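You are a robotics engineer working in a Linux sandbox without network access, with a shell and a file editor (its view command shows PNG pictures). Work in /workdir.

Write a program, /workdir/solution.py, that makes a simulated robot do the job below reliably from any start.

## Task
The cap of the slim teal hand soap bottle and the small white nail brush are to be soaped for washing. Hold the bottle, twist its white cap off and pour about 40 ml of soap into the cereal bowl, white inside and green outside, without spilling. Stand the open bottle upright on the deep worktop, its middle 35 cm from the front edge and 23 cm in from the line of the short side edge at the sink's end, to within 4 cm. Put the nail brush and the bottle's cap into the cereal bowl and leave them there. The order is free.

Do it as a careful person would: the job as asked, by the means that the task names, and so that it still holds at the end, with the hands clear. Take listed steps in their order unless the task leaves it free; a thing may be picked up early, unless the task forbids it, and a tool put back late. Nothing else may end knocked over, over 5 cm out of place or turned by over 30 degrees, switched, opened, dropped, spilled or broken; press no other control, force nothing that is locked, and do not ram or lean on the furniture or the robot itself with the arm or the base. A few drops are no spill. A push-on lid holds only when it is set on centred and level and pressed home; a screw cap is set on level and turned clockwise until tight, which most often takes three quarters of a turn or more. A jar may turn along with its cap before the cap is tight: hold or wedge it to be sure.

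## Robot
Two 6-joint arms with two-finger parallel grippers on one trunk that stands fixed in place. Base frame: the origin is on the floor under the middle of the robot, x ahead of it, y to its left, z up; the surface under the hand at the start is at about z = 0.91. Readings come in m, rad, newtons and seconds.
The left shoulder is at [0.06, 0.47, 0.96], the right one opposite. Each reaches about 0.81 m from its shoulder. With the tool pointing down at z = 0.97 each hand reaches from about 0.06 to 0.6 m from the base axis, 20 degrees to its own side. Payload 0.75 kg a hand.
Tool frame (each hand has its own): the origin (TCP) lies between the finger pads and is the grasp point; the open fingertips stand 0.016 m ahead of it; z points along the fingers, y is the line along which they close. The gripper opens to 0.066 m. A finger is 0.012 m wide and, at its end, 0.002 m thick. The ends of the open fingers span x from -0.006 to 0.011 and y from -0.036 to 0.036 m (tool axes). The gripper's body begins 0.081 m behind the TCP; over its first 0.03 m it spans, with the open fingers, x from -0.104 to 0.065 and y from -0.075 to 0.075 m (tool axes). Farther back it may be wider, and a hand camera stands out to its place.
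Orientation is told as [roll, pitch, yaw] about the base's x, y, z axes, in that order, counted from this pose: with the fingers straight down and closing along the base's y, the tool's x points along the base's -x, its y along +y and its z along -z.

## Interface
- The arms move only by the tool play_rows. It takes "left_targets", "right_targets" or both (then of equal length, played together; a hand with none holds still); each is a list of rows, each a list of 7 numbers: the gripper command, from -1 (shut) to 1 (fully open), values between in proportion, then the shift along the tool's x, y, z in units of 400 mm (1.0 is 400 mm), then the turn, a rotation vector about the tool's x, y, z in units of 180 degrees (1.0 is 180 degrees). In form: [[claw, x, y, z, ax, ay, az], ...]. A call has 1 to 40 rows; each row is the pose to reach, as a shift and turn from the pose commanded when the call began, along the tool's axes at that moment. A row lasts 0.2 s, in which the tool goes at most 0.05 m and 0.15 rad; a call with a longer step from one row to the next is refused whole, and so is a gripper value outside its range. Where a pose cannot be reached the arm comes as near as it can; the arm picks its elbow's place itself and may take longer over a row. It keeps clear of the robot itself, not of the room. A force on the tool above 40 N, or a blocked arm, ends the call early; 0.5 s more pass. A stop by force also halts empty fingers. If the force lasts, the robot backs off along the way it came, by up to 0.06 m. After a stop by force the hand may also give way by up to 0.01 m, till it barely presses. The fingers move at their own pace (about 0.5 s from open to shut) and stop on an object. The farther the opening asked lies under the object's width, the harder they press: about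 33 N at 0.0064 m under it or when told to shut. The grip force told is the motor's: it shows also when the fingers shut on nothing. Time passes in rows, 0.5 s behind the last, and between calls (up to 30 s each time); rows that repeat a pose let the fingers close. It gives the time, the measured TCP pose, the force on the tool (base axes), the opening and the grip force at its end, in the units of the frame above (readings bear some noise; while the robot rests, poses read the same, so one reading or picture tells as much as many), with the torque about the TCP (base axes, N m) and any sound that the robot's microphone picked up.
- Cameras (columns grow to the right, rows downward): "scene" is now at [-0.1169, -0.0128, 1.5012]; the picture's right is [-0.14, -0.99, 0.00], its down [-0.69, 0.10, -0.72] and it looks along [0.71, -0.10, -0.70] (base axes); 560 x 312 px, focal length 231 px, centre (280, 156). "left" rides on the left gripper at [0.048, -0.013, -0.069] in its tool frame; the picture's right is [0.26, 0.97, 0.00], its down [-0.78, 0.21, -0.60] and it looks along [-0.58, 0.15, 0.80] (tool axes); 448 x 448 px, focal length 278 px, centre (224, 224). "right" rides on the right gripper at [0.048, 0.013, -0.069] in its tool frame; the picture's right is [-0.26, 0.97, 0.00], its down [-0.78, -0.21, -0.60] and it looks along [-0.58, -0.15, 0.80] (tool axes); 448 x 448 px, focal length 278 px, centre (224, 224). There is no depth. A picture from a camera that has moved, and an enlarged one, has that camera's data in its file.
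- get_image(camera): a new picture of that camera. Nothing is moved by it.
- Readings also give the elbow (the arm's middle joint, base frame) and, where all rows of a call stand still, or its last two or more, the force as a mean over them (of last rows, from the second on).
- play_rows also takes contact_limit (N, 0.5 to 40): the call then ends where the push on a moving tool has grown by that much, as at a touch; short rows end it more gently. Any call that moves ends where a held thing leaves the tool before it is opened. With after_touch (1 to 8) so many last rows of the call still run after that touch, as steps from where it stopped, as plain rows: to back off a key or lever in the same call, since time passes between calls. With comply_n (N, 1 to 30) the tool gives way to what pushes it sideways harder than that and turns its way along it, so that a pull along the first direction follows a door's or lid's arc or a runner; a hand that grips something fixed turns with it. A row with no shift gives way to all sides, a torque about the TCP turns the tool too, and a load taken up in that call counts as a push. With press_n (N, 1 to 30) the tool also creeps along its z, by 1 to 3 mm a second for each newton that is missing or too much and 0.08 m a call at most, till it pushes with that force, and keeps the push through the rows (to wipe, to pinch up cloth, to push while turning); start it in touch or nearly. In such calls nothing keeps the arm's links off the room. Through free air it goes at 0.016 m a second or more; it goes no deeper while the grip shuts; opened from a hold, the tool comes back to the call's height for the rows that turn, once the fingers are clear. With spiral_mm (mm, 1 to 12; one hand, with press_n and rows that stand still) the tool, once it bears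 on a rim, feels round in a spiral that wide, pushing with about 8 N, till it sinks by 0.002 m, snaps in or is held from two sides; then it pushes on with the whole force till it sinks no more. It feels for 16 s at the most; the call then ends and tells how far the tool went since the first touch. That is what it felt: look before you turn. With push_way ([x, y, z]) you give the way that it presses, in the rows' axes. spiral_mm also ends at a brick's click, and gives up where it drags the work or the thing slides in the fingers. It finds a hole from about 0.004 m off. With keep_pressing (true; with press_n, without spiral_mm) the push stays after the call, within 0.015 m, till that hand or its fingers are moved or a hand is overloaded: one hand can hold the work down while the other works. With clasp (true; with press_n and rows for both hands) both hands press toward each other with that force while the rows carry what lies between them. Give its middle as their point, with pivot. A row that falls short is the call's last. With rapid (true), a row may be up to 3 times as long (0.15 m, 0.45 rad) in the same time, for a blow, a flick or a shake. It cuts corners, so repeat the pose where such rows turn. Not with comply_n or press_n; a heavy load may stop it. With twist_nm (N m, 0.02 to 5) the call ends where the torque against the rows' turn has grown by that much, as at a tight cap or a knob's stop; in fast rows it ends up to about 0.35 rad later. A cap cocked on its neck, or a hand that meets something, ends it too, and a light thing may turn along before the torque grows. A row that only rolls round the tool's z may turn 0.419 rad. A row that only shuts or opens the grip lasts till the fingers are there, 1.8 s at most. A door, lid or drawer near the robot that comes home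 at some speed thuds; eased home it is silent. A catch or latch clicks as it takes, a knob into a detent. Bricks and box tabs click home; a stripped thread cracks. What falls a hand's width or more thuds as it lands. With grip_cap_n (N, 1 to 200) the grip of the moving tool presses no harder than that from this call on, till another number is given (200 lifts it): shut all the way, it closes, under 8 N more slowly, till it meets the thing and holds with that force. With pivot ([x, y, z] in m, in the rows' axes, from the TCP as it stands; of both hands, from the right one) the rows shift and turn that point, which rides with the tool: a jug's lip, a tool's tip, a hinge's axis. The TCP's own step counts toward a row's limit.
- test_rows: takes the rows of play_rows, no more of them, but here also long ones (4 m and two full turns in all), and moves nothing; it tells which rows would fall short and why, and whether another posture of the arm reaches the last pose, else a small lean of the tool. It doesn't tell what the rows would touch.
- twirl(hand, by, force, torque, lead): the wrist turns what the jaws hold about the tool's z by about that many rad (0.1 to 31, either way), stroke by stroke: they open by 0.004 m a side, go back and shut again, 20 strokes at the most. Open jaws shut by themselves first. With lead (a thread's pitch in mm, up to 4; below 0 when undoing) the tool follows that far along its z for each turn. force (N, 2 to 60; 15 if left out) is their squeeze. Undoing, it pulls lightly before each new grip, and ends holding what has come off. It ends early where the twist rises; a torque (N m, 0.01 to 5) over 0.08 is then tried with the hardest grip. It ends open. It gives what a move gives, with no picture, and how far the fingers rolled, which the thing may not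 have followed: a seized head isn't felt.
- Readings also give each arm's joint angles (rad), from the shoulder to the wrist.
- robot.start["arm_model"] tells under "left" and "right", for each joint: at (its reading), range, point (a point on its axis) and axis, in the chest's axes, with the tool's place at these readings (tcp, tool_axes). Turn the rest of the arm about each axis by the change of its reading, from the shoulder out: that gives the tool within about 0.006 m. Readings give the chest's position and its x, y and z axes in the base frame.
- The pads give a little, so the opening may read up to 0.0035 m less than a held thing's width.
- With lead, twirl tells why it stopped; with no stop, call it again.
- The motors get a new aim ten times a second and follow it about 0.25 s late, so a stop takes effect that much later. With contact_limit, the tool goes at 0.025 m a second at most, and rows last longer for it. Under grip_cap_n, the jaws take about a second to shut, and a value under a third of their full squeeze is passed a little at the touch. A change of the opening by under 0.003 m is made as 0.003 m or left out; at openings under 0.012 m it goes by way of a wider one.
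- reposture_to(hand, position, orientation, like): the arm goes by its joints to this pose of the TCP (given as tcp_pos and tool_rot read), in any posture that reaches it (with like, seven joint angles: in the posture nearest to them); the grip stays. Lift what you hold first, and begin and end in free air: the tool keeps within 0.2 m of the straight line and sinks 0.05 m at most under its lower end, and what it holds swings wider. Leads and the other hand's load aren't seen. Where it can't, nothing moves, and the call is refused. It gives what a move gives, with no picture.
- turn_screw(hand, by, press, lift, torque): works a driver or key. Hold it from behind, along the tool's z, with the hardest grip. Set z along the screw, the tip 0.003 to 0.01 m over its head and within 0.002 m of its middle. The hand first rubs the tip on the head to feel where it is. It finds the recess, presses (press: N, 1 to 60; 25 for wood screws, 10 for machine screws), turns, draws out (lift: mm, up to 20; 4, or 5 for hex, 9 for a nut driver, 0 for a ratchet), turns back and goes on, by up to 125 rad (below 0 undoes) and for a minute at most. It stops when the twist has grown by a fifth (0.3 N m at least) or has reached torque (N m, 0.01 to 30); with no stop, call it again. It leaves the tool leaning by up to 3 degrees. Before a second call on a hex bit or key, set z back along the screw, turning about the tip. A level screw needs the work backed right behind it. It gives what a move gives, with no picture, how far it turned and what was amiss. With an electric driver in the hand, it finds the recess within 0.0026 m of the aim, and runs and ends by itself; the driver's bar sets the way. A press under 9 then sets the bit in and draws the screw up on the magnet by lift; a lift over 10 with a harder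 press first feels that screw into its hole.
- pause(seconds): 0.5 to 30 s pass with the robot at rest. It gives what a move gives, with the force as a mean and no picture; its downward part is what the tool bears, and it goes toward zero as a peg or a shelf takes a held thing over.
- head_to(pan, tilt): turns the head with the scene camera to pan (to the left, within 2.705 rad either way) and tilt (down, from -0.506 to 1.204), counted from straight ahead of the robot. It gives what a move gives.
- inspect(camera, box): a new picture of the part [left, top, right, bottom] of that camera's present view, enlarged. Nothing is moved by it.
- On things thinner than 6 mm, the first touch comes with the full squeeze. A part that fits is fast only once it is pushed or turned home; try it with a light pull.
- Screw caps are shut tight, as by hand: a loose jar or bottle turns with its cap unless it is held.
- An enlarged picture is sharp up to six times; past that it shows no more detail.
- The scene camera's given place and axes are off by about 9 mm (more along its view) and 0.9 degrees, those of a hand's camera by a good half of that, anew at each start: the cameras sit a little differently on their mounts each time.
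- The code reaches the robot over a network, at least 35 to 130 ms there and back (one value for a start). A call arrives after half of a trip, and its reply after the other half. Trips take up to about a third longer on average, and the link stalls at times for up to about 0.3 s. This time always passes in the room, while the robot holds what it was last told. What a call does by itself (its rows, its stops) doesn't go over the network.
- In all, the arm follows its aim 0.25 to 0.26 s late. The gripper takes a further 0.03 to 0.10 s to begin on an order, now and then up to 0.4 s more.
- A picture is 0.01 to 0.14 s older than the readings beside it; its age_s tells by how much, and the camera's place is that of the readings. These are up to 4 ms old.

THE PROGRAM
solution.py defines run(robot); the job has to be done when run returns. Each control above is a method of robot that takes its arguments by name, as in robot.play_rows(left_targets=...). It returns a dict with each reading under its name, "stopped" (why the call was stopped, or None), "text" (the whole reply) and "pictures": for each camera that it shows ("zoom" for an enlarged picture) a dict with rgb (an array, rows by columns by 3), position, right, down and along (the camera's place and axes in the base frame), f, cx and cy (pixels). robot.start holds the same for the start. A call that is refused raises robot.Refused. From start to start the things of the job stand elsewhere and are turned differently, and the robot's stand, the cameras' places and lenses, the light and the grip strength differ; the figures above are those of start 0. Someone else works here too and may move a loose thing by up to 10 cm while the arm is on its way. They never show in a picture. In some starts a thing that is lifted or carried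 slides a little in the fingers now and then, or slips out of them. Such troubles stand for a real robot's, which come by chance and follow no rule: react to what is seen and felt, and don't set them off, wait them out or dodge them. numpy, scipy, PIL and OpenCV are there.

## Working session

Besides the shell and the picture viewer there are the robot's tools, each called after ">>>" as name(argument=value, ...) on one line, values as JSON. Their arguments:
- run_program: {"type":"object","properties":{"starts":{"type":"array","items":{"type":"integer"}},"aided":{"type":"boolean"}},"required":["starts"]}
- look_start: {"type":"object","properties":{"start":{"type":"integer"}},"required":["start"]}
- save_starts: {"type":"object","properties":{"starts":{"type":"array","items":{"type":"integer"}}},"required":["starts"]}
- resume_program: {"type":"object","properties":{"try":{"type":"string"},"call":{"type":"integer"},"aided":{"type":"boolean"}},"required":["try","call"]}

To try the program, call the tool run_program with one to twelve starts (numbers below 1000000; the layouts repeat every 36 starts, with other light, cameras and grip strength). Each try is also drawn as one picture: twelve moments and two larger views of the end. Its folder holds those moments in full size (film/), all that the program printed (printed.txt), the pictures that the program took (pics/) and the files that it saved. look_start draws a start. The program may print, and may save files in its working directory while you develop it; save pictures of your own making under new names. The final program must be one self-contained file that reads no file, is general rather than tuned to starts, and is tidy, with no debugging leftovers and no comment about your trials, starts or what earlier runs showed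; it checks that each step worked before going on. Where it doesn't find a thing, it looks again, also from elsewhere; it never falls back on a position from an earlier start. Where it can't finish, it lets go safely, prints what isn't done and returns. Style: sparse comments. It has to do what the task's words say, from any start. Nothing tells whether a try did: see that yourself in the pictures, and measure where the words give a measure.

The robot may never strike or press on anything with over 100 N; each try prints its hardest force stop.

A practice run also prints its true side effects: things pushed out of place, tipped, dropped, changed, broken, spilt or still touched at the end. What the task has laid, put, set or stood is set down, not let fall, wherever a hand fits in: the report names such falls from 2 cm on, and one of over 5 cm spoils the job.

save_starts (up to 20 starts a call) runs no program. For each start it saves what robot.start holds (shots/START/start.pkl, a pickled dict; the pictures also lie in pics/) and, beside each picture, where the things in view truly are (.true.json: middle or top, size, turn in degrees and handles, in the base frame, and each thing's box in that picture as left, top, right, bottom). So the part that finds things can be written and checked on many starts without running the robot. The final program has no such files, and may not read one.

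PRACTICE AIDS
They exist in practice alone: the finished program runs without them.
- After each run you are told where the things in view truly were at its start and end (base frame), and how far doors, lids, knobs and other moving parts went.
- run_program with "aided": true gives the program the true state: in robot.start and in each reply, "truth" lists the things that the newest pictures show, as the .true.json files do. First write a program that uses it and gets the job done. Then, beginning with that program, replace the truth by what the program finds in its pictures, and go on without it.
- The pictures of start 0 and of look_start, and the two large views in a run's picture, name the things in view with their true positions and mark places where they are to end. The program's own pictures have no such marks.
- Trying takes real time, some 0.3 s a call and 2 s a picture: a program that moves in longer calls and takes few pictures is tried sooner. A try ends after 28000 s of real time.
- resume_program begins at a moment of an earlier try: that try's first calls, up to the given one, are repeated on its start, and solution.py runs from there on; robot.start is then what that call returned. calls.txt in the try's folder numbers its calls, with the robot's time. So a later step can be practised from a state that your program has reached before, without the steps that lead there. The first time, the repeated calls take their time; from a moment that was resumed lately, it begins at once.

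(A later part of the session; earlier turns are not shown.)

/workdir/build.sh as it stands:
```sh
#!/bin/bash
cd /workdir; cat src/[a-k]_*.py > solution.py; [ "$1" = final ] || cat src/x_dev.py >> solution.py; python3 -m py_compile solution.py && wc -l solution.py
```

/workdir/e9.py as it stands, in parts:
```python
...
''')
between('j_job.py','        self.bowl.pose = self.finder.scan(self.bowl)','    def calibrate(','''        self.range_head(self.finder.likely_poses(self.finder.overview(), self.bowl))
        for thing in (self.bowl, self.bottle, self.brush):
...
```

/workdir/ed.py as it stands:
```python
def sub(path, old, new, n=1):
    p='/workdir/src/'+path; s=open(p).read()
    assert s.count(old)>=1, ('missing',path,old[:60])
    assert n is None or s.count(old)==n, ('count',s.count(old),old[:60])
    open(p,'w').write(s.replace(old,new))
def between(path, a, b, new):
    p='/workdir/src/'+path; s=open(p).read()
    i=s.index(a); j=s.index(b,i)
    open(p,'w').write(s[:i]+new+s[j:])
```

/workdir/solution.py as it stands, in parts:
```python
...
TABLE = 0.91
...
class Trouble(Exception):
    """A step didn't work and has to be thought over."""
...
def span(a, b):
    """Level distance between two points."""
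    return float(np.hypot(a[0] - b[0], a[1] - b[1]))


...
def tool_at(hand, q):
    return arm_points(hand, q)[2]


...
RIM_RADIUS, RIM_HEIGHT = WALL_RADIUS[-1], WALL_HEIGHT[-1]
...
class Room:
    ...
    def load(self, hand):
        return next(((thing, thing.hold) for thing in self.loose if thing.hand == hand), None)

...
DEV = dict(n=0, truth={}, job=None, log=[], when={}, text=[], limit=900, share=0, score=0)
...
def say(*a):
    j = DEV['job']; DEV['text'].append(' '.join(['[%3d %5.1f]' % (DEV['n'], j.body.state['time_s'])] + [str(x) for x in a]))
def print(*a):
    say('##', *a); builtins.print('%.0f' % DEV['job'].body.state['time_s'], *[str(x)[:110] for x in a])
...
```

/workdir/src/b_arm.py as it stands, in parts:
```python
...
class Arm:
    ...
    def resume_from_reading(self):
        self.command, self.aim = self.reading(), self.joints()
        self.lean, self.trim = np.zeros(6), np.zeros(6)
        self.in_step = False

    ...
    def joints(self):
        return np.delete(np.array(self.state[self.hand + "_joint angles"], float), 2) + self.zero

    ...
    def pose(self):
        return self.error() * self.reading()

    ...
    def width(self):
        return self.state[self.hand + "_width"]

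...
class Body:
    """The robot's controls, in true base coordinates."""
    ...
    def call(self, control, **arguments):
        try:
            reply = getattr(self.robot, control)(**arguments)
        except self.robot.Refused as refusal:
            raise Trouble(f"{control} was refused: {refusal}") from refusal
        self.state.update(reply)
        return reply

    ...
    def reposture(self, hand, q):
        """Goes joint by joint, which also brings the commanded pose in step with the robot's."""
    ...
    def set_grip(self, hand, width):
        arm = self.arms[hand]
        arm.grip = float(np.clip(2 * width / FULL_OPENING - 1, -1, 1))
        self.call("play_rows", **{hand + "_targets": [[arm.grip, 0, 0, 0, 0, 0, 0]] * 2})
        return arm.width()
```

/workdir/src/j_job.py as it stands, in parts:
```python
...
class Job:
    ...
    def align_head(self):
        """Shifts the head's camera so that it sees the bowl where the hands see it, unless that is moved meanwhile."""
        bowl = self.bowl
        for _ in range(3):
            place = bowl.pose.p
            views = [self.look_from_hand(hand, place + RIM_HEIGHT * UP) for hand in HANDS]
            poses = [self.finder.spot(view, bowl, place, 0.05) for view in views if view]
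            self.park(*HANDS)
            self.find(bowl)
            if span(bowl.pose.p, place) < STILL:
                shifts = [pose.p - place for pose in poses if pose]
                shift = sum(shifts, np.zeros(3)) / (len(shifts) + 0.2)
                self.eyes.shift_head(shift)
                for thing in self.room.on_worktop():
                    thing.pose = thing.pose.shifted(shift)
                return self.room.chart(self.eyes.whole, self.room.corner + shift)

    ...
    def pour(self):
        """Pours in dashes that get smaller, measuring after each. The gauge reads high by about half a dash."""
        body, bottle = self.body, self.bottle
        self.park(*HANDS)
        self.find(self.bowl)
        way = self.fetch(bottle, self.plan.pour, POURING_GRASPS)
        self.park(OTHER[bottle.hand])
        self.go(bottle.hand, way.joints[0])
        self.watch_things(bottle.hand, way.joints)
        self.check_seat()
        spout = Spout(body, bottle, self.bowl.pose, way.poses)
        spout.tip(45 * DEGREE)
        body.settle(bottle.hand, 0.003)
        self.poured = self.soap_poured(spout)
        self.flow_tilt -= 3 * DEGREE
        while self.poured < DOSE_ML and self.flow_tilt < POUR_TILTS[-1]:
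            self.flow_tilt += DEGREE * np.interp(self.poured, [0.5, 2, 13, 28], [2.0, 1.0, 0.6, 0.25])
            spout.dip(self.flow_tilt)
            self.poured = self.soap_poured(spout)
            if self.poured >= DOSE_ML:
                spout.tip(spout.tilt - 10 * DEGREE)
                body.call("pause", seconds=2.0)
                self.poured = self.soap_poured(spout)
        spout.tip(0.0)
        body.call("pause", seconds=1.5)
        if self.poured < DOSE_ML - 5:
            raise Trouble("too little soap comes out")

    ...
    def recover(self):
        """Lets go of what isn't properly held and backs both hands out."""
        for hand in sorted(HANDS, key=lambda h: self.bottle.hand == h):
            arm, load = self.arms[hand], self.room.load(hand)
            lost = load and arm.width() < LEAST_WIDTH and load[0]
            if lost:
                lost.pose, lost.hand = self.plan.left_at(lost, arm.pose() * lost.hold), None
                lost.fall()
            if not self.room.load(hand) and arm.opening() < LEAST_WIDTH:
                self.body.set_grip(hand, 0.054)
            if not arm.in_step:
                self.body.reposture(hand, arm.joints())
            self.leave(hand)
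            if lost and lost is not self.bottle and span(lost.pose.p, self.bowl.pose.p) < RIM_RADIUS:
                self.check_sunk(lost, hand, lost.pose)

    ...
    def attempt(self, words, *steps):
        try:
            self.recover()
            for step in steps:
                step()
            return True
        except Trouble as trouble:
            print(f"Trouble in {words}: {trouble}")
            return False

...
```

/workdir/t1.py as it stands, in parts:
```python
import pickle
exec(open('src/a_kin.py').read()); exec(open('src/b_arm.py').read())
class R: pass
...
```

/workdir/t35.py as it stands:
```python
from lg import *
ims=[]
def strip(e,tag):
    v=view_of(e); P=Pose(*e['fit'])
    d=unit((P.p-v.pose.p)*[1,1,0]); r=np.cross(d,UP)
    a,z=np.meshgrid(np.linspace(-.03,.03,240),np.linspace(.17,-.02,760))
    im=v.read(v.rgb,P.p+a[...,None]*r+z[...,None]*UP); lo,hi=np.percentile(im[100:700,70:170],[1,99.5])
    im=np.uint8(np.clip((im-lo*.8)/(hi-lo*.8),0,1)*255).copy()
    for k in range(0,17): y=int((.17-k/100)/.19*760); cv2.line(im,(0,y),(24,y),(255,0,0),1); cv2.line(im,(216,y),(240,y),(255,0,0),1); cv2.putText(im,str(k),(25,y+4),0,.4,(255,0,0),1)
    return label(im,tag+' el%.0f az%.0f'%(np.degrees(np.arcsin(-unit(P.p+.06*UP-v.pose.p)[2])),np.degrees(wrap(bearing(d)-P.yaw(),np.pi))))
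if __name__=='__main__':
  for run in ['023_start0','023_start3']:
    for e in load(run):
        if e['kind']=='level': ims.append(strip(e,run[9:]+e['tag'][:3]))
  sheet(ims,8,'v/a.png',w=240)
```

```bash
cd /workdir; grep -l -E "slipped|left the tool|leaves the tool|thud" runs/*/dev.txt runs/*/printed.txt 2>/dev/null; for f in $(grep -l -E "slipped|left the tool" runs/*/dev.txt); do echo == $f; grep -n -B4 -A12 -m1 -E "slipped|left the tool" $f | cut -c1-260; done | head -70; cat t36.py | head -40
```

```text
runs/024_start2/dev.txt
== runs/024_start2/dev.txt
115-[287 320.8]    respot nail brush hand OK score 0.43 share 0.52 shift [-3. -7.] err [-1. -5.] yaw -2
116-[291 323.1]    respot nail brush hand OK score 0.46 share 0.56 shift [-2. -0.] err [-3. -6.] yaw 3
117-[293 326.0]    grip left 0.0 0.0271 lag [-0. -1. -0.]
118-[294 327.1] > put_down nail brush 0.72
119:[295 329.8] !! play_rows stopped in row 5 (left hand): the held thing left the tool; the commanded pose is now the measured one None ["left joints allow a turn about the tool's z of: [5.236, -0.698]", 'stopped in row 5 (left hand): the held thing left the 
120-[295 329.8]    width left nail brush 0.0271 -> 0.0
121-[295 329.8] ## Trouble in putting the nail brush in the bowl: the left arm stopped short (stopped in row 5 (left hand): the held thing left the tool; the commanded pose is now the measured one)
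122-[296 331.8]    grip left 0.054 0.054 lag [1. 0. 0.]
123-[298 332.5]    MOVED nail brush [0.35, 0.166, 0.929] -> [0.39, 0.215, 0.924] yaw -81.0 43.0 tilt 90
124-[298 332.5]    spot nail brush head no score 0.33 share 0.22 shift [48. 59.] err [6. 3.] yaw 5
125-[299 332.5]    spot nail brush head no score 0.40 share 0.42 shift [42. 61.] err [1. 4.] yaw -6
126-[301 332.5]    spot nail brush head no score 0.63 share 0.56 shift [-4. -3.] err [145. 240.] yaw 42
127-[302 332.5]    spot nail brush head no score 0.33 share 0.46 shift [18. 22.] err [299.  40.] yaw 47
128-[303 332.5]    spot nail brush head no score 0.32 share 0.45 shift [2. 1.] err [299.  40.] yaw 47
129-[304 332.5]    spot nail brush head no score 0.38 share 0.43 shift [-8. -6.] err [-0.  4.] yaw -6
130-[306 338.0]    spot nail brush head OK score 0.62 share 0.51 shift [36. 61.] err [-6.  4.] yaw -0
131-[308 338.0] > sink nail brush
from t35 import *
ims=[]
for run in sys.argv[1:]:
    for e in load(run):
        if e['kind']=='level': ims.append(strip(e,run[9:]+e['tag'][:3]))
sheet(ims,8,'v/a.png',w=240)
```

```bash
cd /workdir; grep -h "##" runs/02[5-9]_*/dev.txt runs/03*/dev.txt | sed 's/.*## //' | cut -c1-110 | sort | uniq -c | sort -rn | head -30; ls runs | sed 's/_.*//' | uniq -c | tail -12 | tr '\n' ' '
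```

```text
     10 Trouble in pouring the soap: no clear way for the right arm
      7 Trouble in unscrewing the cap: the bottle has slid in the fingers
      7 Trouble in putting the nail brush in the bowl: the nail brush has been moved
      7 Trouble in pouring the soap: the bottle has slid in the fingers
      6 Trouble in standing the bottle in its place: the bottle has slid in the fingers
      6 Trouble in pouring the soap: the bowl isn't where it was
      4 Trouble in unscrewing the cap: the bottle isn't where it was
      4 Trouble in putting the cap in the bowl: the right arm stopped short (stopped in row 1 (right hand): the force 
      3 Not done: standing the bottle in its place
      3 Not done: putting the nail brush in the bowl
      3 Not done: putting the cap in the bowl
      3 Not done: pouring the soap
      2 Trouble in unscrewing the cap: the bowl has been moved
      2 Trouble in putting the cap in the bowl: the cap has been moved
      2 Trouble in pouring the soap: the right arm stopped short (stopped in row 4 (right hand): the force on the tool
      1 Trouble in unscrewing the cap: there is no room to unscrew the cap
      1 Trouble in unscrewing the cap: the right arm stopped short (stopped in row 1 (right hand): the force on the to
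      1 Trouble in unscrewing the cap: the nail brush has been moved
      1 Trouble in unscrewing the cap: the left arm stopped short (stopped in row 8 (left hand): the force on the tool
      1 Trouble in unscrewing the cap: the fingers didn't shut well on the cap
      1 Trouble in standing the bottle in its place: the bottle isn't where it was
      2 023       8 024       1 025       1 026      12 027      12 028       1 029      12 030      12 031       1 032      12 033      12 034 
```

```bash
cd /workdir; cp -r src old/src034; cat > /tmp/e.py <<'EOF'
from ed import *
between('b_arm.py', '''        self.call("play_rows", **{hand + "_targets": [[arm.grip, 0, 0, 0, 0, 0, 0]] * 2})
''', '''        return arm.width()''', '') if False else None
sub('b_arm.py', '''        self.call("play_rows", **{hand + "_targets": [[arm.grip, 0, 0, 0, 0, 0, 0]] * 2})
        return arm.width()''', '''        for _ in range(3):
            if not self.call("play_rows", **{hand + "_targets": [[arm.grip, 0, 0, 0, 0, 0, 0]] * 2})["stopped"]:
                return arm.width()
            arm.resume_from_reading()
            self.reposture(hand, arm.joints())
        raise Trouble(f"the {hand} hand's fingers are held up")''')
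sub('j_job.py', '''"""Pours in dashes that get smaller, measuring after each. The gauge reads high by about half a dash."""''', '''"""Pours in dashes that get smaller, measuring after each."""''')
sub('j_job.py', '''        except Trouble as trouble:
            print(f"Trouble in''', '''        except (Trouble, ValueError, cv2.error) as trouble:
            print(f"Trouble in''')
sub('j_job.py', '''            if lost and lost is not self.bottle and span(lost.pose.p, self.bowl.pose.p) < RIM_RADIUS:''', '''            if lost in (self.cap, self.brush) and self.bowl.pose and span(lost.pose.p, self.bowl.pose.p) < RIM_RADIUS:''')
EOF
PYTHONPATH=. python3 /tmp/e.py
cat > y_inject.py <<'EOF'


# ======== practice only: let a thing fall from the fingers ========
LEVEL = False
_follow = Body.follow
def follow(self, hand, path):
    j = DEV['job']; load = j.room.load(hand)
    if 'victim' not in DEV:
        rng = DEV['rng'] = np.random.default_rng(int(abs(sum(self.robot.start['right_contact_force']) * 1e4) + abs(self.robot.start['right_tcp_pos'][1] * 1e5)))
        DEV['victim'] = VICTIMS[rng.integers(len(VICTIMS))]; say('victim', DEV['victim'])
    if load and load[0].name == DEV['victim'] and not DEV.get('dropped') and len(path) > 2:
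        z = (tool_at(hand, path) * load[1]).p[:, 2] - TABLE
        ok = np.flatnonzero((z < 0.13) & (np.arange(len(z)) < len(z) - 1))
        if len(ok):
            k = ok[DEV['rng'].integers(min(len(ok), 6))]
            _follow(self, hand, path[:k + 1]); DEV['dropped'] = True
            print('INJECT', load[0].name, 'height %.2f' % z[k])
            self.set_grip(hand, 0.04); self.set_grip(hand, 0.0)
            self.arms[hand].resume_from_reading()
            raise Trouble('the held thing left the tool')
    _follow(self, hand, path)
Body.follow = follow
VICTIMS = ['nail brush'] * 6 + ['cap'] * 4 + ['bottle'] * 2
EOF
./build.sh; cat y_inject.py >> solution.py; python3 -m py_compile solution.py; grep -n "held up" -B8 solution.py | head -20
```

```text
2242 solution.py
344-    def set_grip(self, hand, width):
345-        arm = self.arms[hand]
346-        arm.grip = float(np.clip(2 * width / FULL_OPENING - 1, -1, 1))
347-        for _ in range(3):
348-            if not self.call("play_rows", **{hand + "_targets": [[arm.grip, 0, 0, 0, 0, 0, 0]] * 2})["stopped"]:
349-                return arm.width()
350-            arm.resume_from_reading()
351-            self.reposture(hand, arm.joints())
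352:        raise Trouble(f"the {hand} hand's fingers are held up")
```

```bash
cd /workdir; export OMP_NUM_THREADS=1; python3 t36.py 034_start72 034_start76 034_start98 034_start96 2>&1 | tail -3
```

```text
(no output)
```

View /workdir/v/a.png

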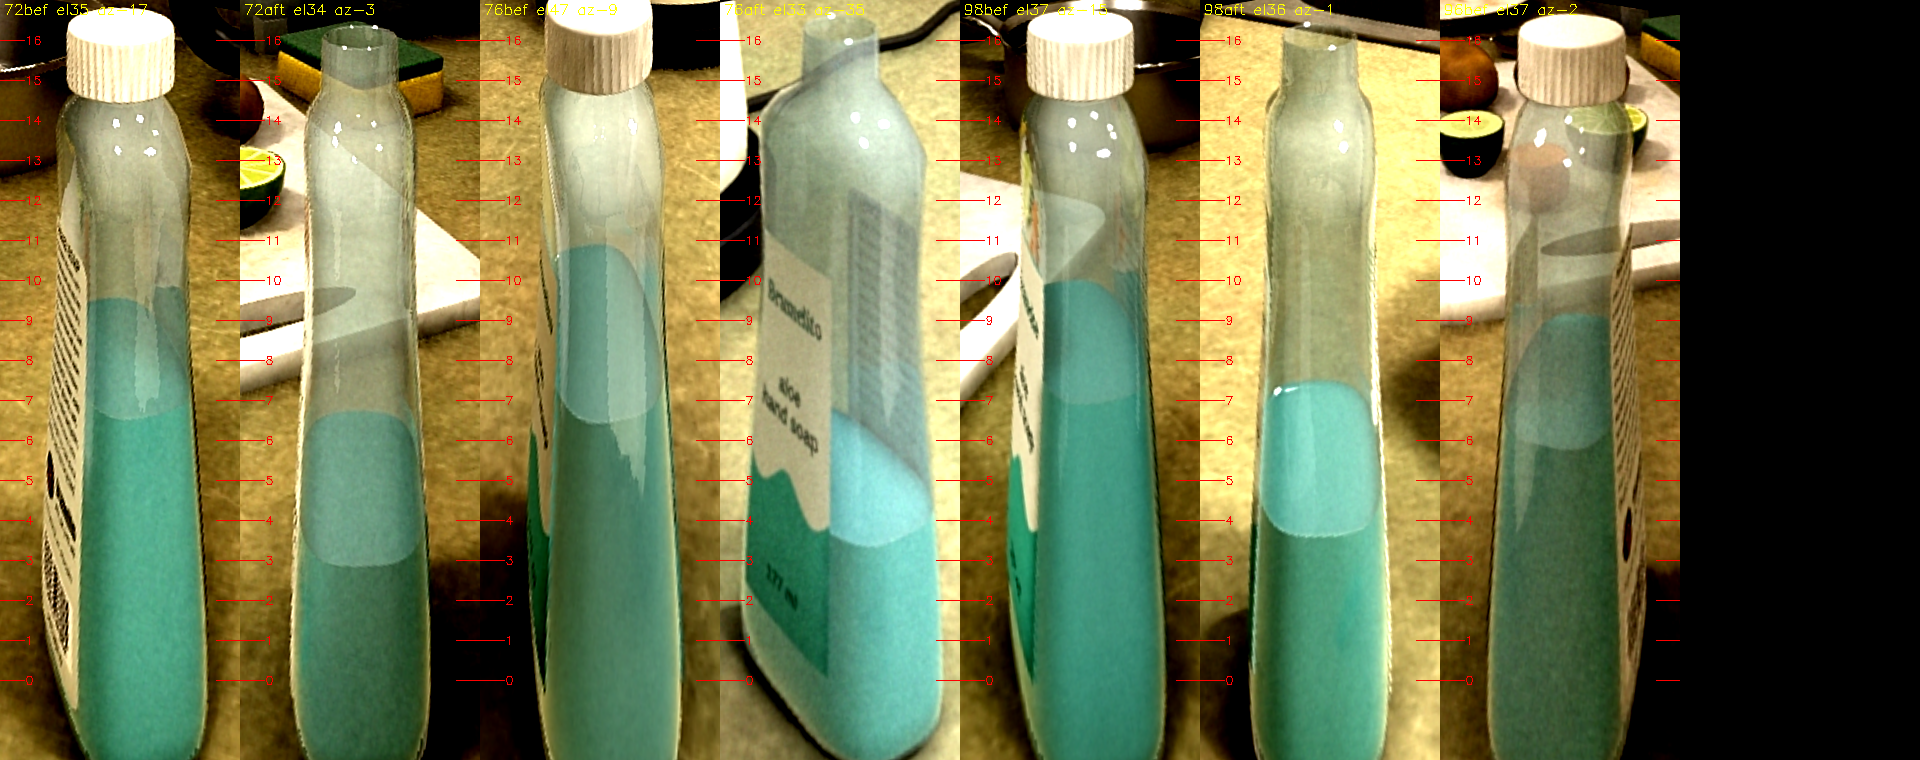

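>>> run_program(starts=[73,75,77,78,80,81,82,84,85,87,88,90], aided=true)

```text
start 73: the program ran to its end; ended at 359 s after 314 calls; force stops 0; side effects: none; picture: runs/035_start73/film.png
truly, at the start (base frame, m): hand soap bottle middle [0.538, 0.068, 0.991], turned 22.0 degrees; cereal bowl middle [0.37, -0.145, 0.944], turned -130.0 degrees; deep worktop top [0.64, 0.42, 0.91], turned -90.0 degrees; nail brush middle [0.358, 0.092, 0.929], turned -74.0 degrees; lid middle [0.538, 0.068, 1.068], turned 22.0 degrees; scrubbing brush middle [0.37, 0.443, 0.952], turned -90.0 degrees; mug middle [0.37, 0.582, 0.957], turned -90.0 degrees; mug middle [0.37, 0.732, 0.957], turned -90.0 degrees; potato middle [0.585, 0.335, 0.939], turned -70.0 degrees; side plate middle [0.613, 0.59, 0.92], turned -90.0 degrees; spoon middle [0.605, 0.447, 0.919], turned -10.0 degrees; cucumber end middle [0.575, 0.235, 0.933], turned -90.0 degrees
truly, at the end (base frame, m): hand soap bottle middle [0.604, 0.006, 0.991], turned 62.0 degrees; cereal bowl middle [0.37, -0.145, 0.944], turned -130.0 degrees; deep worktop top [0.64, 0.42, 0.91], turned -90.0 degrees; nail brush middle [0.361, -0.134, 0.937], turned -143.0 degrees; lid middle [0.385, -0.16, 0.925], turned 131.0 degrees; scrubbing brush middle [0.37, 0.443, 0.952], turned -90.0 degrees; mug middle [0.37, 0.582, 0.957], turned -90.0 degrees; mug middle [0.37, 0.732, 0.957], turned -90.0 degrees; potato middle [0.585, 0.335, 0.939], turned -70.0 degrees; side plate middle [0.613, 0.59, 0.92], turned -90.0 degrees; spoon middle [0.605, 0.447, 0.919], turned -10.0 degrees; cucumber end middle [0.575, 0.235, 0.933], turned -90.0 degrees; potato middle [0.66, 0.315, 0.939], turned -20.0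 degrees
truly, parts that move: kettle lid turns from 0 (shut) to 82 (open) degrees: -0 at the start, -0 to -0 on the way, -0 at the end; cutlery drawer slides from 0 (shut) to 420 (open) mm: 0 at the start, 0 to 0 on the way, 0 at the end; towel drawer slides from 0 (shut) to 420 (open) mm: 0 at the start, 0 to 0 on the way, 0 at the end
323 INJECT nail brush height 0.05
326 Trouble in putting the nail brush in the bowl: the held thing left the tool
END 358 s, poured 44.2 off goal 7

start 75: the program ran to its end; ended at 593 s after 465 calls; force stops 0; side effects: none; picture: runs/035_start75/film.png
truly, at the start (base frame, m): hand soap bottle middle [0.529, -0.101, 0.991], turned 3.0 degrees; cereal bowl middle [0.408, -0.019, 0.944], turned 87.0 degrees; deep worktop top [0.64, 0.42, 0.91], turned -90.0 degrees; nail brush middle [0.546, 0.087, 0.929], turned 170.0 degrees; lid middle [0.529, -0.101, 1.068], turned 3.0 degrees; scrubbing brush middle [0.37, 0.443, 0.952], turned -90.0 degrees; mug middle [0.37, 0.582, 0.957], turned -90.0 degrees; mug middle [0.37, 0.732, 0.957], turned -90.0 degrees; potato middle [0.585, 0.335, 0.939], turned -70.0 degrees; side plate middle [0.613, 0.59, 0.92], turned -90.0 degrees; spoon middle [0.605, 0.447, 0.919], turned -10.0 degrees; cucumber end middle [0.575, 0.235, 0.933], turned -90.0 degrees; potato middle [0.66, 0.315, 0.939], turned -20.0 degrees
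truly, at the end (base frame, m): hand soap bottle middle [0.61, -0.005, 0.991], turned 56.0 degrees; cereal bowl middle [0.408, -0.018, 0.944], turned 86.0 degrees; deep worktop top [0.64, 0.42, 0.91], turned -90.0 degrees; nail brush middle [0.408, -0.01, 0.951], turned -90.0 degrees; lid middle [0.407, -0.029, 0.925], turned 117.0 degrees; scrubbing brush middle [0.37, 0.443, 0.952], turned -90.0 degrees; mug middle [0.37, 0.582, 0.957], turned -90.0 degrees; mug middle [0.37, 0.732, 0.957], turned -90.0 degrees; potato middle [0.585, 0.335, 0.939], turned -70.0 degrees; side plate middle [0.613, 0.59, 0.92], turned -90.0 degrees; spoon middle [0.605, 0.447, 0.919], turned -10.0 degrees; cucumber end middle [0.575, 0.235, 0.933], turned -90.0 degrees; potato middle [0.66, 0.315, 0.939], turned -20.0 degrees
truly, parts that move: kettle lid turns from 0 (shut) to 82 (open) degrees: -0 at the start, -0 to -0 on the way, -0 at the end; cutlery drawer slides from 0 (shut) to 420 (open) mm: 0 at the start, 0 to 0 on the way, 0 at the end; kettle switch turns from 0 (shut) to 14 (open) degrees: 0 at the start, 0 to 0 on the way, 0 at the end
220 INJECT cap height 0.11
222 Trouble in putting the cap in the bowl: the held thing left the tool
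280 Trouble in standing the bottle in its place: the nail brush can't be seen
349 Trouble in putting the nail brush in the bowl: the nail brush can't be seen
397 Trouble in putting the nail brush in the bowl: the nail brush can't be seen
445 Trouble in putting the nail brush in the bowl: the nail brush can't be seen
492 Trouble in putting the nail brush in the bowl: the nail brush can't be seen
540 Trouble in putting the nail brush in the bowl: the nail brush can't be seen
589 Trouble in putting the nail brush in the bowl: the nail brush can't be seen
593 Not done: putting the nail brush in the bowl
END 593 s, poured 40.7 off goal 11

start 77: the program ran to its end; ended at 391 s after 316 calls; force stops 0; side effects: none; picture: runs/035_start77/film.png
truly, at the start (base frame, m): hand soap bottle middle [0.603, -0.164, 0.991], turned -166.0 degrees; cereal bowl middle [0.457, -0.259, 0.944], turned 172.0 degrees; deep worktop top [0.69, 0.27, 0.91], turned -90.0 degrees; nail brush middle [0.487, 0.063, 0.929], turned 29.0 degrees; lid middle [0.603, -0.164, 1.068], turned -166.0 degrees; mug middle [0.42, 0.432, 0.957], turned -90.0 degrees; mug middle [0.42, 0.582, 0.957], turned -90.0 degrees; scrubbing brush middle [0.42, 0.293, 0.952], turned -90.0 degrees; tumbler middle [0.42, 0.75, 0.956], turned -90.0 degrees; side plate middle [0.663, 0.44, 0.92], turned -90.0 degrees
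truly, at the end (base frame, m): hand soap bottle middle [0.649, -0.149, 0.991], turned 169.0 degrees; cereal bowl middle [0.457, -0.259, 0.944], turned 172.0 degrees; deep worktop top [0.69, 0.27, 0.91], turned -90.0 degrees; nail brush middle [0.456, -0.267, 0.942], turned 152.0 degrees; lid middle [0.475, -0.248, 0.925], turned 147.0 degrees; mug middle [0.42, 0.432, 0.957], turned -90.0 degrees; mug middle [0.42, 0.582, 0.957], turned -90.0 degrees; scrubbing brush middle [0.42, 0.293, 0.952], turned -90.0 degrees; tumbler middle [0.42, 0.75, 0.956], turned -90.0 degrees; side plate middle [0.663, 0.44, 0.92], turned -90.0 degrees
truly, parts that move: soap pump slides from 0 (shut) to 13 (open) mm: -0 at the start, -0 to -0 on the way, -0 at the end; wide utensil drawer slides from 0 (shut) to 420 (open) mm: 0 at the start, 0 to 0 on the way, 0 at the end; kettle lid turns from 0 (shut) to 82 (open) degrees: -0 at the start, -0 to -0 on the way, -0 at the end; cutlery drawer slides from 0 (shut) to 420 (open) mm: 0 at the start, 0 to 0 on the way, 0 at the end
80 INJECT bottle height 0.07
82 Trouble in unscrewing the cap: the held thing left the tool
91 Trouble in unscrewing the cap: the bottle has slid in the fingers
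END 390 s, poured 42.9 off goal 1

start 78: the program ran to its end; ended at 333 s after 251 calls; force stops 0; side effects: none; picture: runs/035_start78/film.png
truly, at the start (base frame, m): hand soap bottle middle [0.556, -0.027, 0.991], turned 180.0 degrees; cereal bowl middle [0.404, -0.235, 0.944], turned -96.0 degrees; deep worktop top [0.64, 0.32, 0.91], turned -90.0 degrees; nail brush middle [0.37, 0.169, 0.929], turned 50.0 degrees; lid middle [0.556, -0.027, 1.068], turned 180.0 degrees; mug middle [0.37, 0.482, 0.957], turned -90.0 degrees; scrubbing brush middle [0.37, 0.343, 0.952], turned -90.0 degrees; mug middle [0.37, 0.632, 0.957], turned -90.0 degrees; side plate middle [0.613, 0.49, 0.92], turned -90.0 degrees; tumbler middle [0.37, 0.8, 0.956], turned -90.0 degrees; potato middle [0.585, 0.235, 0.939], turned -70.0 degrees; spoon middle [0.605, 0.347, 0.919], turned -10.0 degrees; wide utensil drawer middle [0.465, 0.568, 0.756], slid to 0.0 (shut 0.0, open 0.42)
truly, at the end (base frame, m): hand soap bottle middle [0.607, -0.101, 0.991], turned 169.0 degrees; cereal bowl middle [0.404, -0.235, 0.944], turned -96.0 degrees; deep worktop top [0.64, 0.32, 0.91], turned -90.0 degrees; nail brush middle [0.397, -0.236, 0.948], turned 170.0 degrees; lid middle [0.426, -0.237, 0.927], turned -174.0 degrees; mug middle [0.37, 0.482, 0.957], turned -90.0 degrees; scrubbing brush middle [0.37, 0.343, 0.952], turned -90.0 degrees; mug middle [0.37, 0.632, 0.957], turned -90.0 degrees; side plate middle [0.613, 0.49, 0.92], turned -90.0 degrees; tumbler middle [0.37, 0.8, 0.956], turned -90.0 degrees; potato middle [0.585, 0.235, 0.939], turned -70.0 degrees; spoon middle [0.605, 0.347, 0.919], turned -10.0 degrees; wide utensil drawer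 middle [0.465, 0.568, 0.756], slid to 0.0 (shut 0.0, open 0.42)
truly, parts that move: wide utensil drawer slides from 0 (shut) to 420 (open) mm: 0 at the start, 0 to 0 on the way, 0 at the end; soap pump slides from 0 (shut) to 13 (open) mm: -0 at the start, -0 to -0 on the way, -0 at the end; kettle lid turns from 0 (shut) to 82 (open) degrees: -0 at the start, -0 to -0 on the way, -0 at the end; cutlery drawer slides from 0 (shut) to 420 (open) mm: 0 at the start, 0 to 0 on the way, 0 at the end
253 INJECT cap height 0.08
256 Trouble in putting the cap in the bowl: the held thing left the tool
END 332 s, poured 43.1 off goal 7

start 80: the program ran to its end; ended at 317 s after 251 calls; force stops 0; side effects: none; picture: runs/035_start80/film.png
truly, at the start (base frame, m): hand soap bottle middle [0.556, 0.16, 0.991], turned -149.0 degrees; cereal bowl middle [0.334, -0.014, 0.944], turned 143.0 degrees; deep worktop top [0.64, 0.52, 0.91], turned -90.0 degrees; nail brush middle [0.351, 0.185, 0.929], turned -72.0 degrees; lid middle [0.556, 0.16, 1.068], turned -149.0 degrees; cucumber end middle [0.575, 0.335, 0.933], turned -90.0 degrees; carrot top middle [0.6, 0.29, 0.933], turned -90.0 degrees; scrubbing brush middle [0.37, 0.543, 0.952], turned -90.0 degrees
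truly, at the end (base frame, m): hand soap bottle middle [0.606, 0.097, 0.991], turned 165.0 degrees; cereal bowl middle [0.334, -0.014, 0.944], turned 143.0 degrees; deep worktop top [0.64, 0.52, 0.91], turned -90.0 degrees; nail brush middle [0.315, -0.011, 0.939], turned -109.0 degrees; lid middle [0.342, -0.03, 0.925], turned 44.0 degrees; scrubbing brush middle [0.37, 0.543, 0.952], turned -90.0 degrees; mug middle [0.37, 0.682, 0.957], turned -90.0 degrees; potato middle [0.585, 0.435, 0.939], turned -70.0 degrees; cucumber end middle [0.575, 0.335, 0.933], turned -90.0 degrees; carrot top middle [0.6, 0.29, 0.933], turned -90.0 degrees; spoon middle [0.605, 0.547, 0.919], turned -10.0 degrees; plastic board middle [0.63, 0.36, 0.915], turned -90.0 degrees; potato middle [0.66, 0.415, 0.939], turned -20.0 degrees; squeezed lime half middle [0.65, 0.325, 0.932], turned -90.0 degrees; side plate middle [0.613, 0.69, 0.92], turned -90.0 degrees
truly, parts that move: cutlery drawer slides from 0 (shut) to 420 (open) mm: 0 at the start, 0 to 0 on the way, 0 at the end; kettle lid turns from 0 (shut) to 82 (open) degrees: -0 at the start, -0 to -0 on the way, -0 at the end; towel drawer slides from 0 (shut) to 420 (open) mm: 0 at the start, 0 to 0 on the way, 0 at the end
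251 INJECT cap height 0.11
254 Trouble in putting the cap in the bowl: the held thing left the tool
279 Trouble in putting the cap in the bowl: no hand has a way to take the cap
END 317 s, poured 42.7 off goal 7

start 81: the program ran to its end; ended at 368 s after 297 calls; force stops 0; side effects: none; picture: runs/035_start81/film.png
truly, at the start (base frame, m): hand soap bottle middle [0.53, 0.05, 0.991], turned 35.0 degrees; cereal bowl middle [0.364, -0.121, 0.944], turned -72.0 degrees; deep worktop top [0.64, 0.42, 0.91], turned -90.0 degrees; nail brush middle [0.431, 0.138, 0.929], turned -169.0 degrees; lid middle [0.53, 0.05, 1.068], turned 35.0 degrees; cucumber end middle [0.575, 0.235, 0.933], turned -90.0 degrees; scrubbing brush middle [0.37, 0.443, 0.952], turned -90.0 degrees; carrot top middle [0.6, 0.19, 0.933], turned -90.0 degrees
truly, at the end (base frame, m): hand soap bottle middle [0.605, 0.001, 0.991], turned 66.0 degrees; cereal bowl middle [0.364, -0.121, 0.944], turned -72.0 degrees; deep worktop top [0.64, 0.42, 0.91], turned -90.0 degrees; nail brush middle [0.358, -0.124, 0.949], turned -23.0 degrees; lid middle [0.382, -0.119, 0.925], turned 8.0 degrees; scrubbing brush middle [0.37, 0.443, 0.952], turned -90.0 degrees; mug middle [0.37, 0.582, 0.957], turned -90.0 degrees; mug middle [0.37, 0.732, 0.957], turned -90.0 degrees; potato middle [0.585, 0.335, 0.939], turned -70.0 degrees; spoon middle [0.605, 0.447, 0.919], turned -10.0 degrees; side plate middle [0.613, 0.59, 0.92], turned -90.0 degrees; cucumber end middle [0.575, 0.235, 0.933], turned -90.0 degrees; potato middle [0.66, 0.315, 0.939], turned -20.0 degrees; plastic board middle [0.63, 0.26, 0.915], turned -90.0 degrees
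truly, parts that move: cutlery drawer slides from 0 (shut) to 420 (open) mm: 0 at the start, 0 to 0 on the way, 0 at the end; kettle lid turns from 0 (shut) to 82 (open) degrees: -0 at the start, -0 to -0 on the way, -0 at the end; towel drawer slides from 0 (shut) to 420 (open) mm: 0 at the start, 0 to 0 on the way, 0 at the end
316 INJECT nail brush height 0.10
318 Trouble in putting the nail brush in the bowl: the held thing left the tool
END 368 s, poured 40.2 off goal 5

start 82: the program ran to its end; ended at 352 s after 250 calls; force stops 0; side effects: none; picture: runs/035_start82/film.png
truly, at the start (base frame, m): hand soap bottle middle [0.553, 0.175, 0.991], turned 81.0 degrees; cereal bowl middle [0.374, 0.042, 0.944], turned 99.0 degrees; nail brush middle [0.395, 0.322, 0.929], turned 50.0 degrees; lid middle [0.553, 0.175, 1.068], turned 81.0 degrees; cucumber end middle [0.575, 0.335, 0.933], turned -90.0 degrees; scrubbing brush middle [0.37, 0.543, 0.952], turned -90.0 degrees; carrot top middle [0.6, 0.29, 0.933], turned -90.0 degrees
truly, at the end (base frame, m): hand soap bottle middle [0.603, 0.102, 0.991], turned 115.0 degrees; cereal bowl middle [0.374, 0.042, 0.944], turned 99.0 degrees; deep worktop top [0.64, 0.52, 0.91], turned -90.0 degrees; nail brush middle [0.369, 0.034, 0.936], turned -16.0 degrees; lid middle [0.371, 0.069, 0.93], turned 139.0 degrees; scrubbing brush middle [0.37, 0.543, 0.952], turned -90.0 degrees; mug middle [0.37, 0.682, 0.957], turned -90.0 degrees; potato middle [0.585, 0.435, 0.939], turned -70.0 degrees; cucumber end middle [0.575, 0.335, 0.933], turned -90.0 degrees; carrot top middle [0.6, 0.29, 0.933], turned -90.0 degrees; spoon middle [0.605, 0.547, 0.919], turned -10.0 degrees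; plastic board middle [0.63, 0.36, 0.915], turned -90.0 degrees; potato middle [0.66, 0.415, 0.939], turned -20.0 degrees; mug middle [0.37, 0.832, 0.957], turned -90.0 degrees; squeezed lime half middle [0.65, 0.325, 0.932], turned -90.0 degrees; side plate middle [0.613, 0.69, 0.92], turned -90.0 degrees
truly, parts that move: cutlery drawer slides from 0 (shut) to 420 (open) mm: 0 at the start, 0 to 0 on the way, 0 at the end; kettle lid turns from 0 (shut) to 82 (open) degrees: -0 at the start, -0 to -0 on the way, -0 at the end
305 INJECT nail brush height 0.05
308 Trouble in putting the nail brush in the bowl: the held thing left the tool
END 351 s, poured 42.7 off goal 4

start 84: the program ran to its end; ended at 399 s after 319 calls; force stops 0; side effects: none; picture: runs/035_start84/film.png
truly, at the start (base frame, m): hand soap bottle middle [0.58, 0.022, 0.991], turned -59.0 degrees; cereal bowl middle [0.429, -0.114, 0.944], turned -39.0 degrees; deep worktop top [0.69, 0.37, 0.91], turned -90.0 degrees; nail brush middle [0.417, 0.167, 0.929], turned -120.0 degrees; lid middle [0.58, 0.022, 1.068], turned -59.0 degrees; mug middle [0.42, 0.532, 0.957], turned -90.0 degrees; scrubbing brush middle [0.42, 0.393, 0.952], turned -90.0 degrees; mug middle [0.42, 0.682, 0.957], turned -90.0 degrees; side plate middle [0.663, 0.54, 0.92], turned -90.0 degrees; potato middle [0.635, 0.285, 0.939], turned -70.0 degrees
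truly, at the end (base frame, m): hand soap bottle middle [0.653, -0.053, 0.991], turned 57.0 degrees; cereal bowl middle [0.429, -0.114, 0.944], turned -39.0 degrees; deep worktop top [0.69, 0.37, 0.91], turned -90.0 degrees; nail brush middle [0.435, -0.12, 0.951], turned 162.0 degrees; lid middle [0.415, -0.115, 0.925], turned -127.0 degrees; mug middle [0.42, 0.532, 0.957], turned -90.0 degrees; scrubbing brush middle [0.42, 0.393, 0.952], turned -90.0 degrees; mug middle [0.42, 0.682, 0.957], turned -90.0 degrees; potato middle [0.635, 0.285, 0.939], turned -70.0 degrees; side plate middle [0.663, 0.54, 0.92], turned -90.0 degrees
truly, parts that move: cutlery drawer slides from 0 (shut) to 420 (open) mm: 0 at the start, 0 to 0 on the way, 0 at the end; kettle lid turns from 0 (shut) to 82 (open) degrees: -0 at the start, -0 to -0 on the way, -0 at the end; towel drawer slides from 0 (shut) to 420 (open) mm: 0 at the start, 0 to 0 on the way, 0 at the end
333 INJECT nail brush height 0.12
336 Trouble in putting the nail brush in the bowl: the held thing left the tool
END 398 s, poured 43.2 off goal 4

start 85: the program ran to its end; ended at 362 s after 296 calls; force stops 0; side effects: none; picture: runs/035_start85/film.png
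truly, at the start (base frame, m): hand soap bottle middle [0.6, -0.079, 0.991], turned -84.0 degrees; cereal bowl middle [0.429, -0.211, 0.944], turned 31.0 degrees; deep worktop top [0.69, 0.32, 0.91], turned -90.0 degrees; nail brush middle [0.477, 0.035, 0.929], turned 88.0 degrees; lid middle [0.6, -0.079, 1.068], turned -84.0 degrees; mug middle [0.42, 0.482, 0.957], turned -90.0 degrees; scrubbing brush middle [0.42, 0.343, 0.952], turned -90.0 degrees; mug middle [0.42, 0.632, 0.957], turned -90.0 degrees; tumbler middle [0.42, 0.8, 0.956], turned -90.0 degrees; side plate middle [0.663, 0.49, 0.92], turned -90.0 degrees
truly, at the end (base frame, m): hand soap bottle middle [0.652, -0.099, 0.991], turned -115.0 degrees; cereal bowl middle [0.429, -0.211, 0.944], turned 31.0 degrees; deep worktop top [0.69, 0.32, 0.91], turned -90.0 degrees; nail brush middle [0.422, -0.23, 0.941], turned 158.0 degrees; lid middle [0.442, -0.206, 0.925], turned 74.0 degrees; mug middle [0.42, 0.482, 0.957], turned -90.0 degrees; scrubbing brush middle [0.42, 0.343, 0.952], turned -90.0 degrees; mug middle [0.42, 0.632, 0.957], turned -90.0 degrees; tumbler middle [0.42, 0.8, 0.956], turned -90.0 degrees; side plate middle [0.663, 0.49, 0.92], turned -90.0 degrees
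truly, parts that move: wide utensil drawer slides from 0 (shut) to 420 (open) mm: 0 at the start, 0 to 0 on the way, 0 at the end; cutlery drawer slides from 0 (shut) to 420 (open) mm: 0 at the start, 0 to 0 on the way, 0 at the end; kettle lid turns from 0 (shut) to 82 (open) degrees: -0 at the start, -0 to -0 on the way, -0 at the end; kettle switch turns from 0 (shut) to 14 (open) degrees: 0 at the start, 0 to 0 on the way, 0 at the end
241 INJECT cap height 0.12
243 Trouble in putting the cap in the bowl: the held thing left the tool
END 361 s, poured 45.5 off goal 2

start 87: the program ran to its end; ended at 364 s after 306 calls; force stops 0; side effects: none; picture: runs/035_start87/film.png
truly, at the start (base frame, m): hand soap bottle middle [0.53, -0.08, 0.991], turned 0.0 degrees; cereal bowl middle [0.457, -0.245, 0.944], turned 143.0 degrees; deep worktop top [0.64, 0.32, 0.91], turned -90.0 degrees; nail brush middle [0.394, -0.028, 0.929], turned 54.0 degrees; lid middle [0.53, -0.08, 1.068], turned 0.0 degrees; mug middle [0.37, 0.482, 0.957], turned -90.0 degrees; scrubbing brush middle [0.37, 0.343, 0.952], turned -90.0 degrees; mug middle [0.37, 0.632, 0.957], turned -90.0 degrees; side plate middle [0.613, 0.49, 0.92], turned -90.0 degrees; tumbler middle [0.37, 0.8, 0.956], turned -90.0 degrees; potato middle [0.585, 0.235, 0.939], turned -70.0 degrees; spoon middle [0.605, 0.347, 0.919], turned -10.0 degrees; wide utensil drawer middle [0.465, 0.568, 0.756], slid to 0.0 (shut 0.0, open 0.42)
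truly, at the end (base frame, m): hand soap bottle middle [0.603, -0.103, 0.991], turned -15.0 degrees; cereal bowl middle [0.457, -0.245, 0.944], turned 143.0 degrees; deep worktop top [0.64, 0.32, 0.91], turned -90.0 degrees; nail brush middle [0.444, -0.254, 0.946], turned 116.0 degrees; lid middle [0.474, -0.245, 0.925], turned -61.0 degrees; mug middle [0.37, 0.482, 0.957], turned -90.0 degrees; scrubbing brush middle [0.37, 0.343, 0.952], turned -90.0 degrees; mug middle [0.37, 0.632, 0.957], turned -90.0 degrees; side plate middle [0.613, 0.49, 0.92], turned -90.0 degrees; tumbler middle [0.37, 0.8, 0.956], turned -90.0 degrees; potato middle [0.585, 0.235, 0.939], turned -70.0 degrees; spoon middle [0.605, 0.347, 0.919], turned -10.0 degrees; wide utensil drawer middle [0.465, 0.568, 0.756], slid to 0.0 (shut 0.0, open 0.42)
truly, parts that move: wide utensil drawer slides from 0 (shut) to 420 (open) mm: 0 at the start, 0 to 0 on the way, 0 at the end; soap pump slides from 0 (shut) to 13 (open) mm: -0 at the start, -0 to -0 on the way, -0 at the end; kettle lid turns from 0 (shut) to 82 (open) degrees: -0 at the start, -0 to -0 on the way, -0 at the end; cutlery drawer slides from 0 (shut) to 420 (open) mm: 0 at the start, 0 to 0 on the way, 0 at the end
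327 INJECT nail brush height 0.11
329 Trouble in putting the nail brush in the bowl: the held thing left the tool
END 363 s, poured 44.4 off goal 4

start 88: the program ran to its end; ended at 465 s after 370 calls; force stops 0; side effects: none; picture: runs/035_start88/film.png
truly, at the start (base frame, m): hand soap bottle middle [0.59, -0.04, 0.991], turned -136.0 degrees; cereal bowl middle [0.421, -0.136, 0.944], turned -135.0 degrees; deep worktop top [0.69, 0.37, 0.91], turned -90.0 degrees; nail brush middle [0.375, 0.149, 0.929], turned -167.0 degrees; lid middle [0.59, -0.04, 1.068], turned -136.0 degrees; mug middle [0.42, 0.532, 0.957], turned -90.0 degrees; scrubbing brush middle [0.42, 0.393, 0.952], turned -90.0 degrees; mug middle [0.42, 0.682, 0.957], turned -90.0 degrees; potato middle [0.635, 0.285, 0.939], turned -70.0 degrees; side plate middle [0.663, 0.54, 0.92], turned -90.0 degrees
truly, at the end (base frame, m): hand soap bottle middle [0.663, -0.049, 0.991], turned -121.0 degrees; cereal bowl middle [0.421, -0.136, 0.944], turned -135.0 degrees; deep worktop top [0.69, 0.37, 0.91], turned -90.0 degrees; nail brush middle [0.408, -0.15, 0.939], turned -44.0 degrees; lid middle [0.435, -0.132, 0.925], turned 6.0 degrees; mug middle [0.42, 0.532, 0.957], turned -90.0 degrees; scrubbing brush middle [0.42, 0.393, 0.952], turned -90.0 degrees; mug middle [0.42, 0.682, 0.957], turned -90.0 degrees; side plate middle [0.663, 0.54, 0.92], turned -90.0 degrees; potato middle [0.635, 0.285, 0.939], turned -70.0 degrees
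truly, parts that move: cutlery drawer slides from 0 (shut) to 420 (open) mm: 0 at the start, 0 to 0 on the way, 0 at the end; kettle lid turns from 0 (shut) to 82 (open) degrees: -0 at the start, -0 to -0 on the way, -0 at the end; towel drawer slides from 0 (shut) to 420 (open) mm: 0 at the start, 0 to 0 on the way, 0 at the end
364 Trouble in putting the nail brush in the bowl: the nail brush has been moved
383 INJECT nail brush height 0.04
386 Trouble in putting the nail brush in the bowl: the held thing left the tool
410 Trouble in putting the nail brush in the bowl: the nail brush has been moved
END 464 s, poured 40.2 off goal 13

start 90: the program ran to its end; ended at 456 s after 360 calls; force stops 0; side effects: none; picture: runs/035_start90/film.png
truly, at the start (base frame, m): hand soap bottle middle [0.515, 0.067, 0.991], turned 91.0 degrees; cereal bowl middle [0.412, -0.153, 0.944], turned -102.0 degrees; deep worktop top [0.64, 0.42, 0.91], turned -90.0 degrees; nail brush middle [0.478, 0.175, 0.929], turned 51.0 degrees; lid middle [0.515, 0.067, 1.068], turned 91.0 degrees; scrubbing brush middle [0.37, 0.443, 0.952], turned -90.0 degrees; mug middle [0.37, 0.582, 0.957], turned -90.0 degrees; mug middle [0.37, 0.732, 0.957], turned -90.0 degrees; potato middle [0.585, 0.335, 0.939], turned -70.0 degrees; side plate middle [0.613, 0.59, 0.92], turned -90.0 degrees; spoon middle [0.605, 0.447, 0.919], turned -10.0 degrees; cucumber end middle [0.575, 0.235, 0.933], turned -90.0 degrees; potato middle [0.66, 0.315, 0.939], turned -20.0 degrees
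truly, at the end (base frame, m): hand soap bottle middle [0.605, 0.006, 0.991], turned -166.0 degrees; cereal bowl middle [0.412, -0.153, 0.944], turned -102.0 degrees; deep worktop top [0.64, 0.42, 0.91], turned -90.0 degrees; nail brush middle [0.407, -0.152, 0.948], turned 157.0 degrees; lid middle [0.433, -0.175, 0.931], turned 125.0 degrees; scrubbing brush middle [0.37, 0.443, 0.952], turned -90.0 degrees; mug middle [0.37, 0.582, 0.957], turned -90.0 degrees; mug middle [0.37, 0.732, 0.957], turned -90.0 degrees; potato middle [0.585, 0.335, 0.939], turned -70.0 degrees; side plate middle [0.613, 0.59, 0.92], turned -90.0 degrees; spoon middle [0.605, 0.447, 0.919], turned -10.0 degrees; cucumber end middle [0.575, 0.235, 0.933], turned -90.0 degrees; potato middle [0.66, 0.315, 0.939], turned -20.0 degrees; plastic board middle [0.63, 0.26, 0.915], turned -90.0 degrees
truly, parts that move: cutlery drawer slides from 0 (shut) to 420 (open) mm: 0 at the start, 0 to 0 on the way, 0 at the end; kettle lid turns from 0 (shut) to 82 (open) degrees: -0 at the start, -0 to -0 on the way, -0 at the end; towel drawer slides from 0 (shut) to 420 (open) mm: 0 at the start, 0 to 0 on the way, 0 at the end
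94 Trouble in unscrewing the cap: the bottle has slid in the fingers
370 INJECT nail brush height 0.04
372 Trouble in putting the nail brush in the bowl: the held thing left the tool
END 456 s, poured 41.7 off goal 8
```

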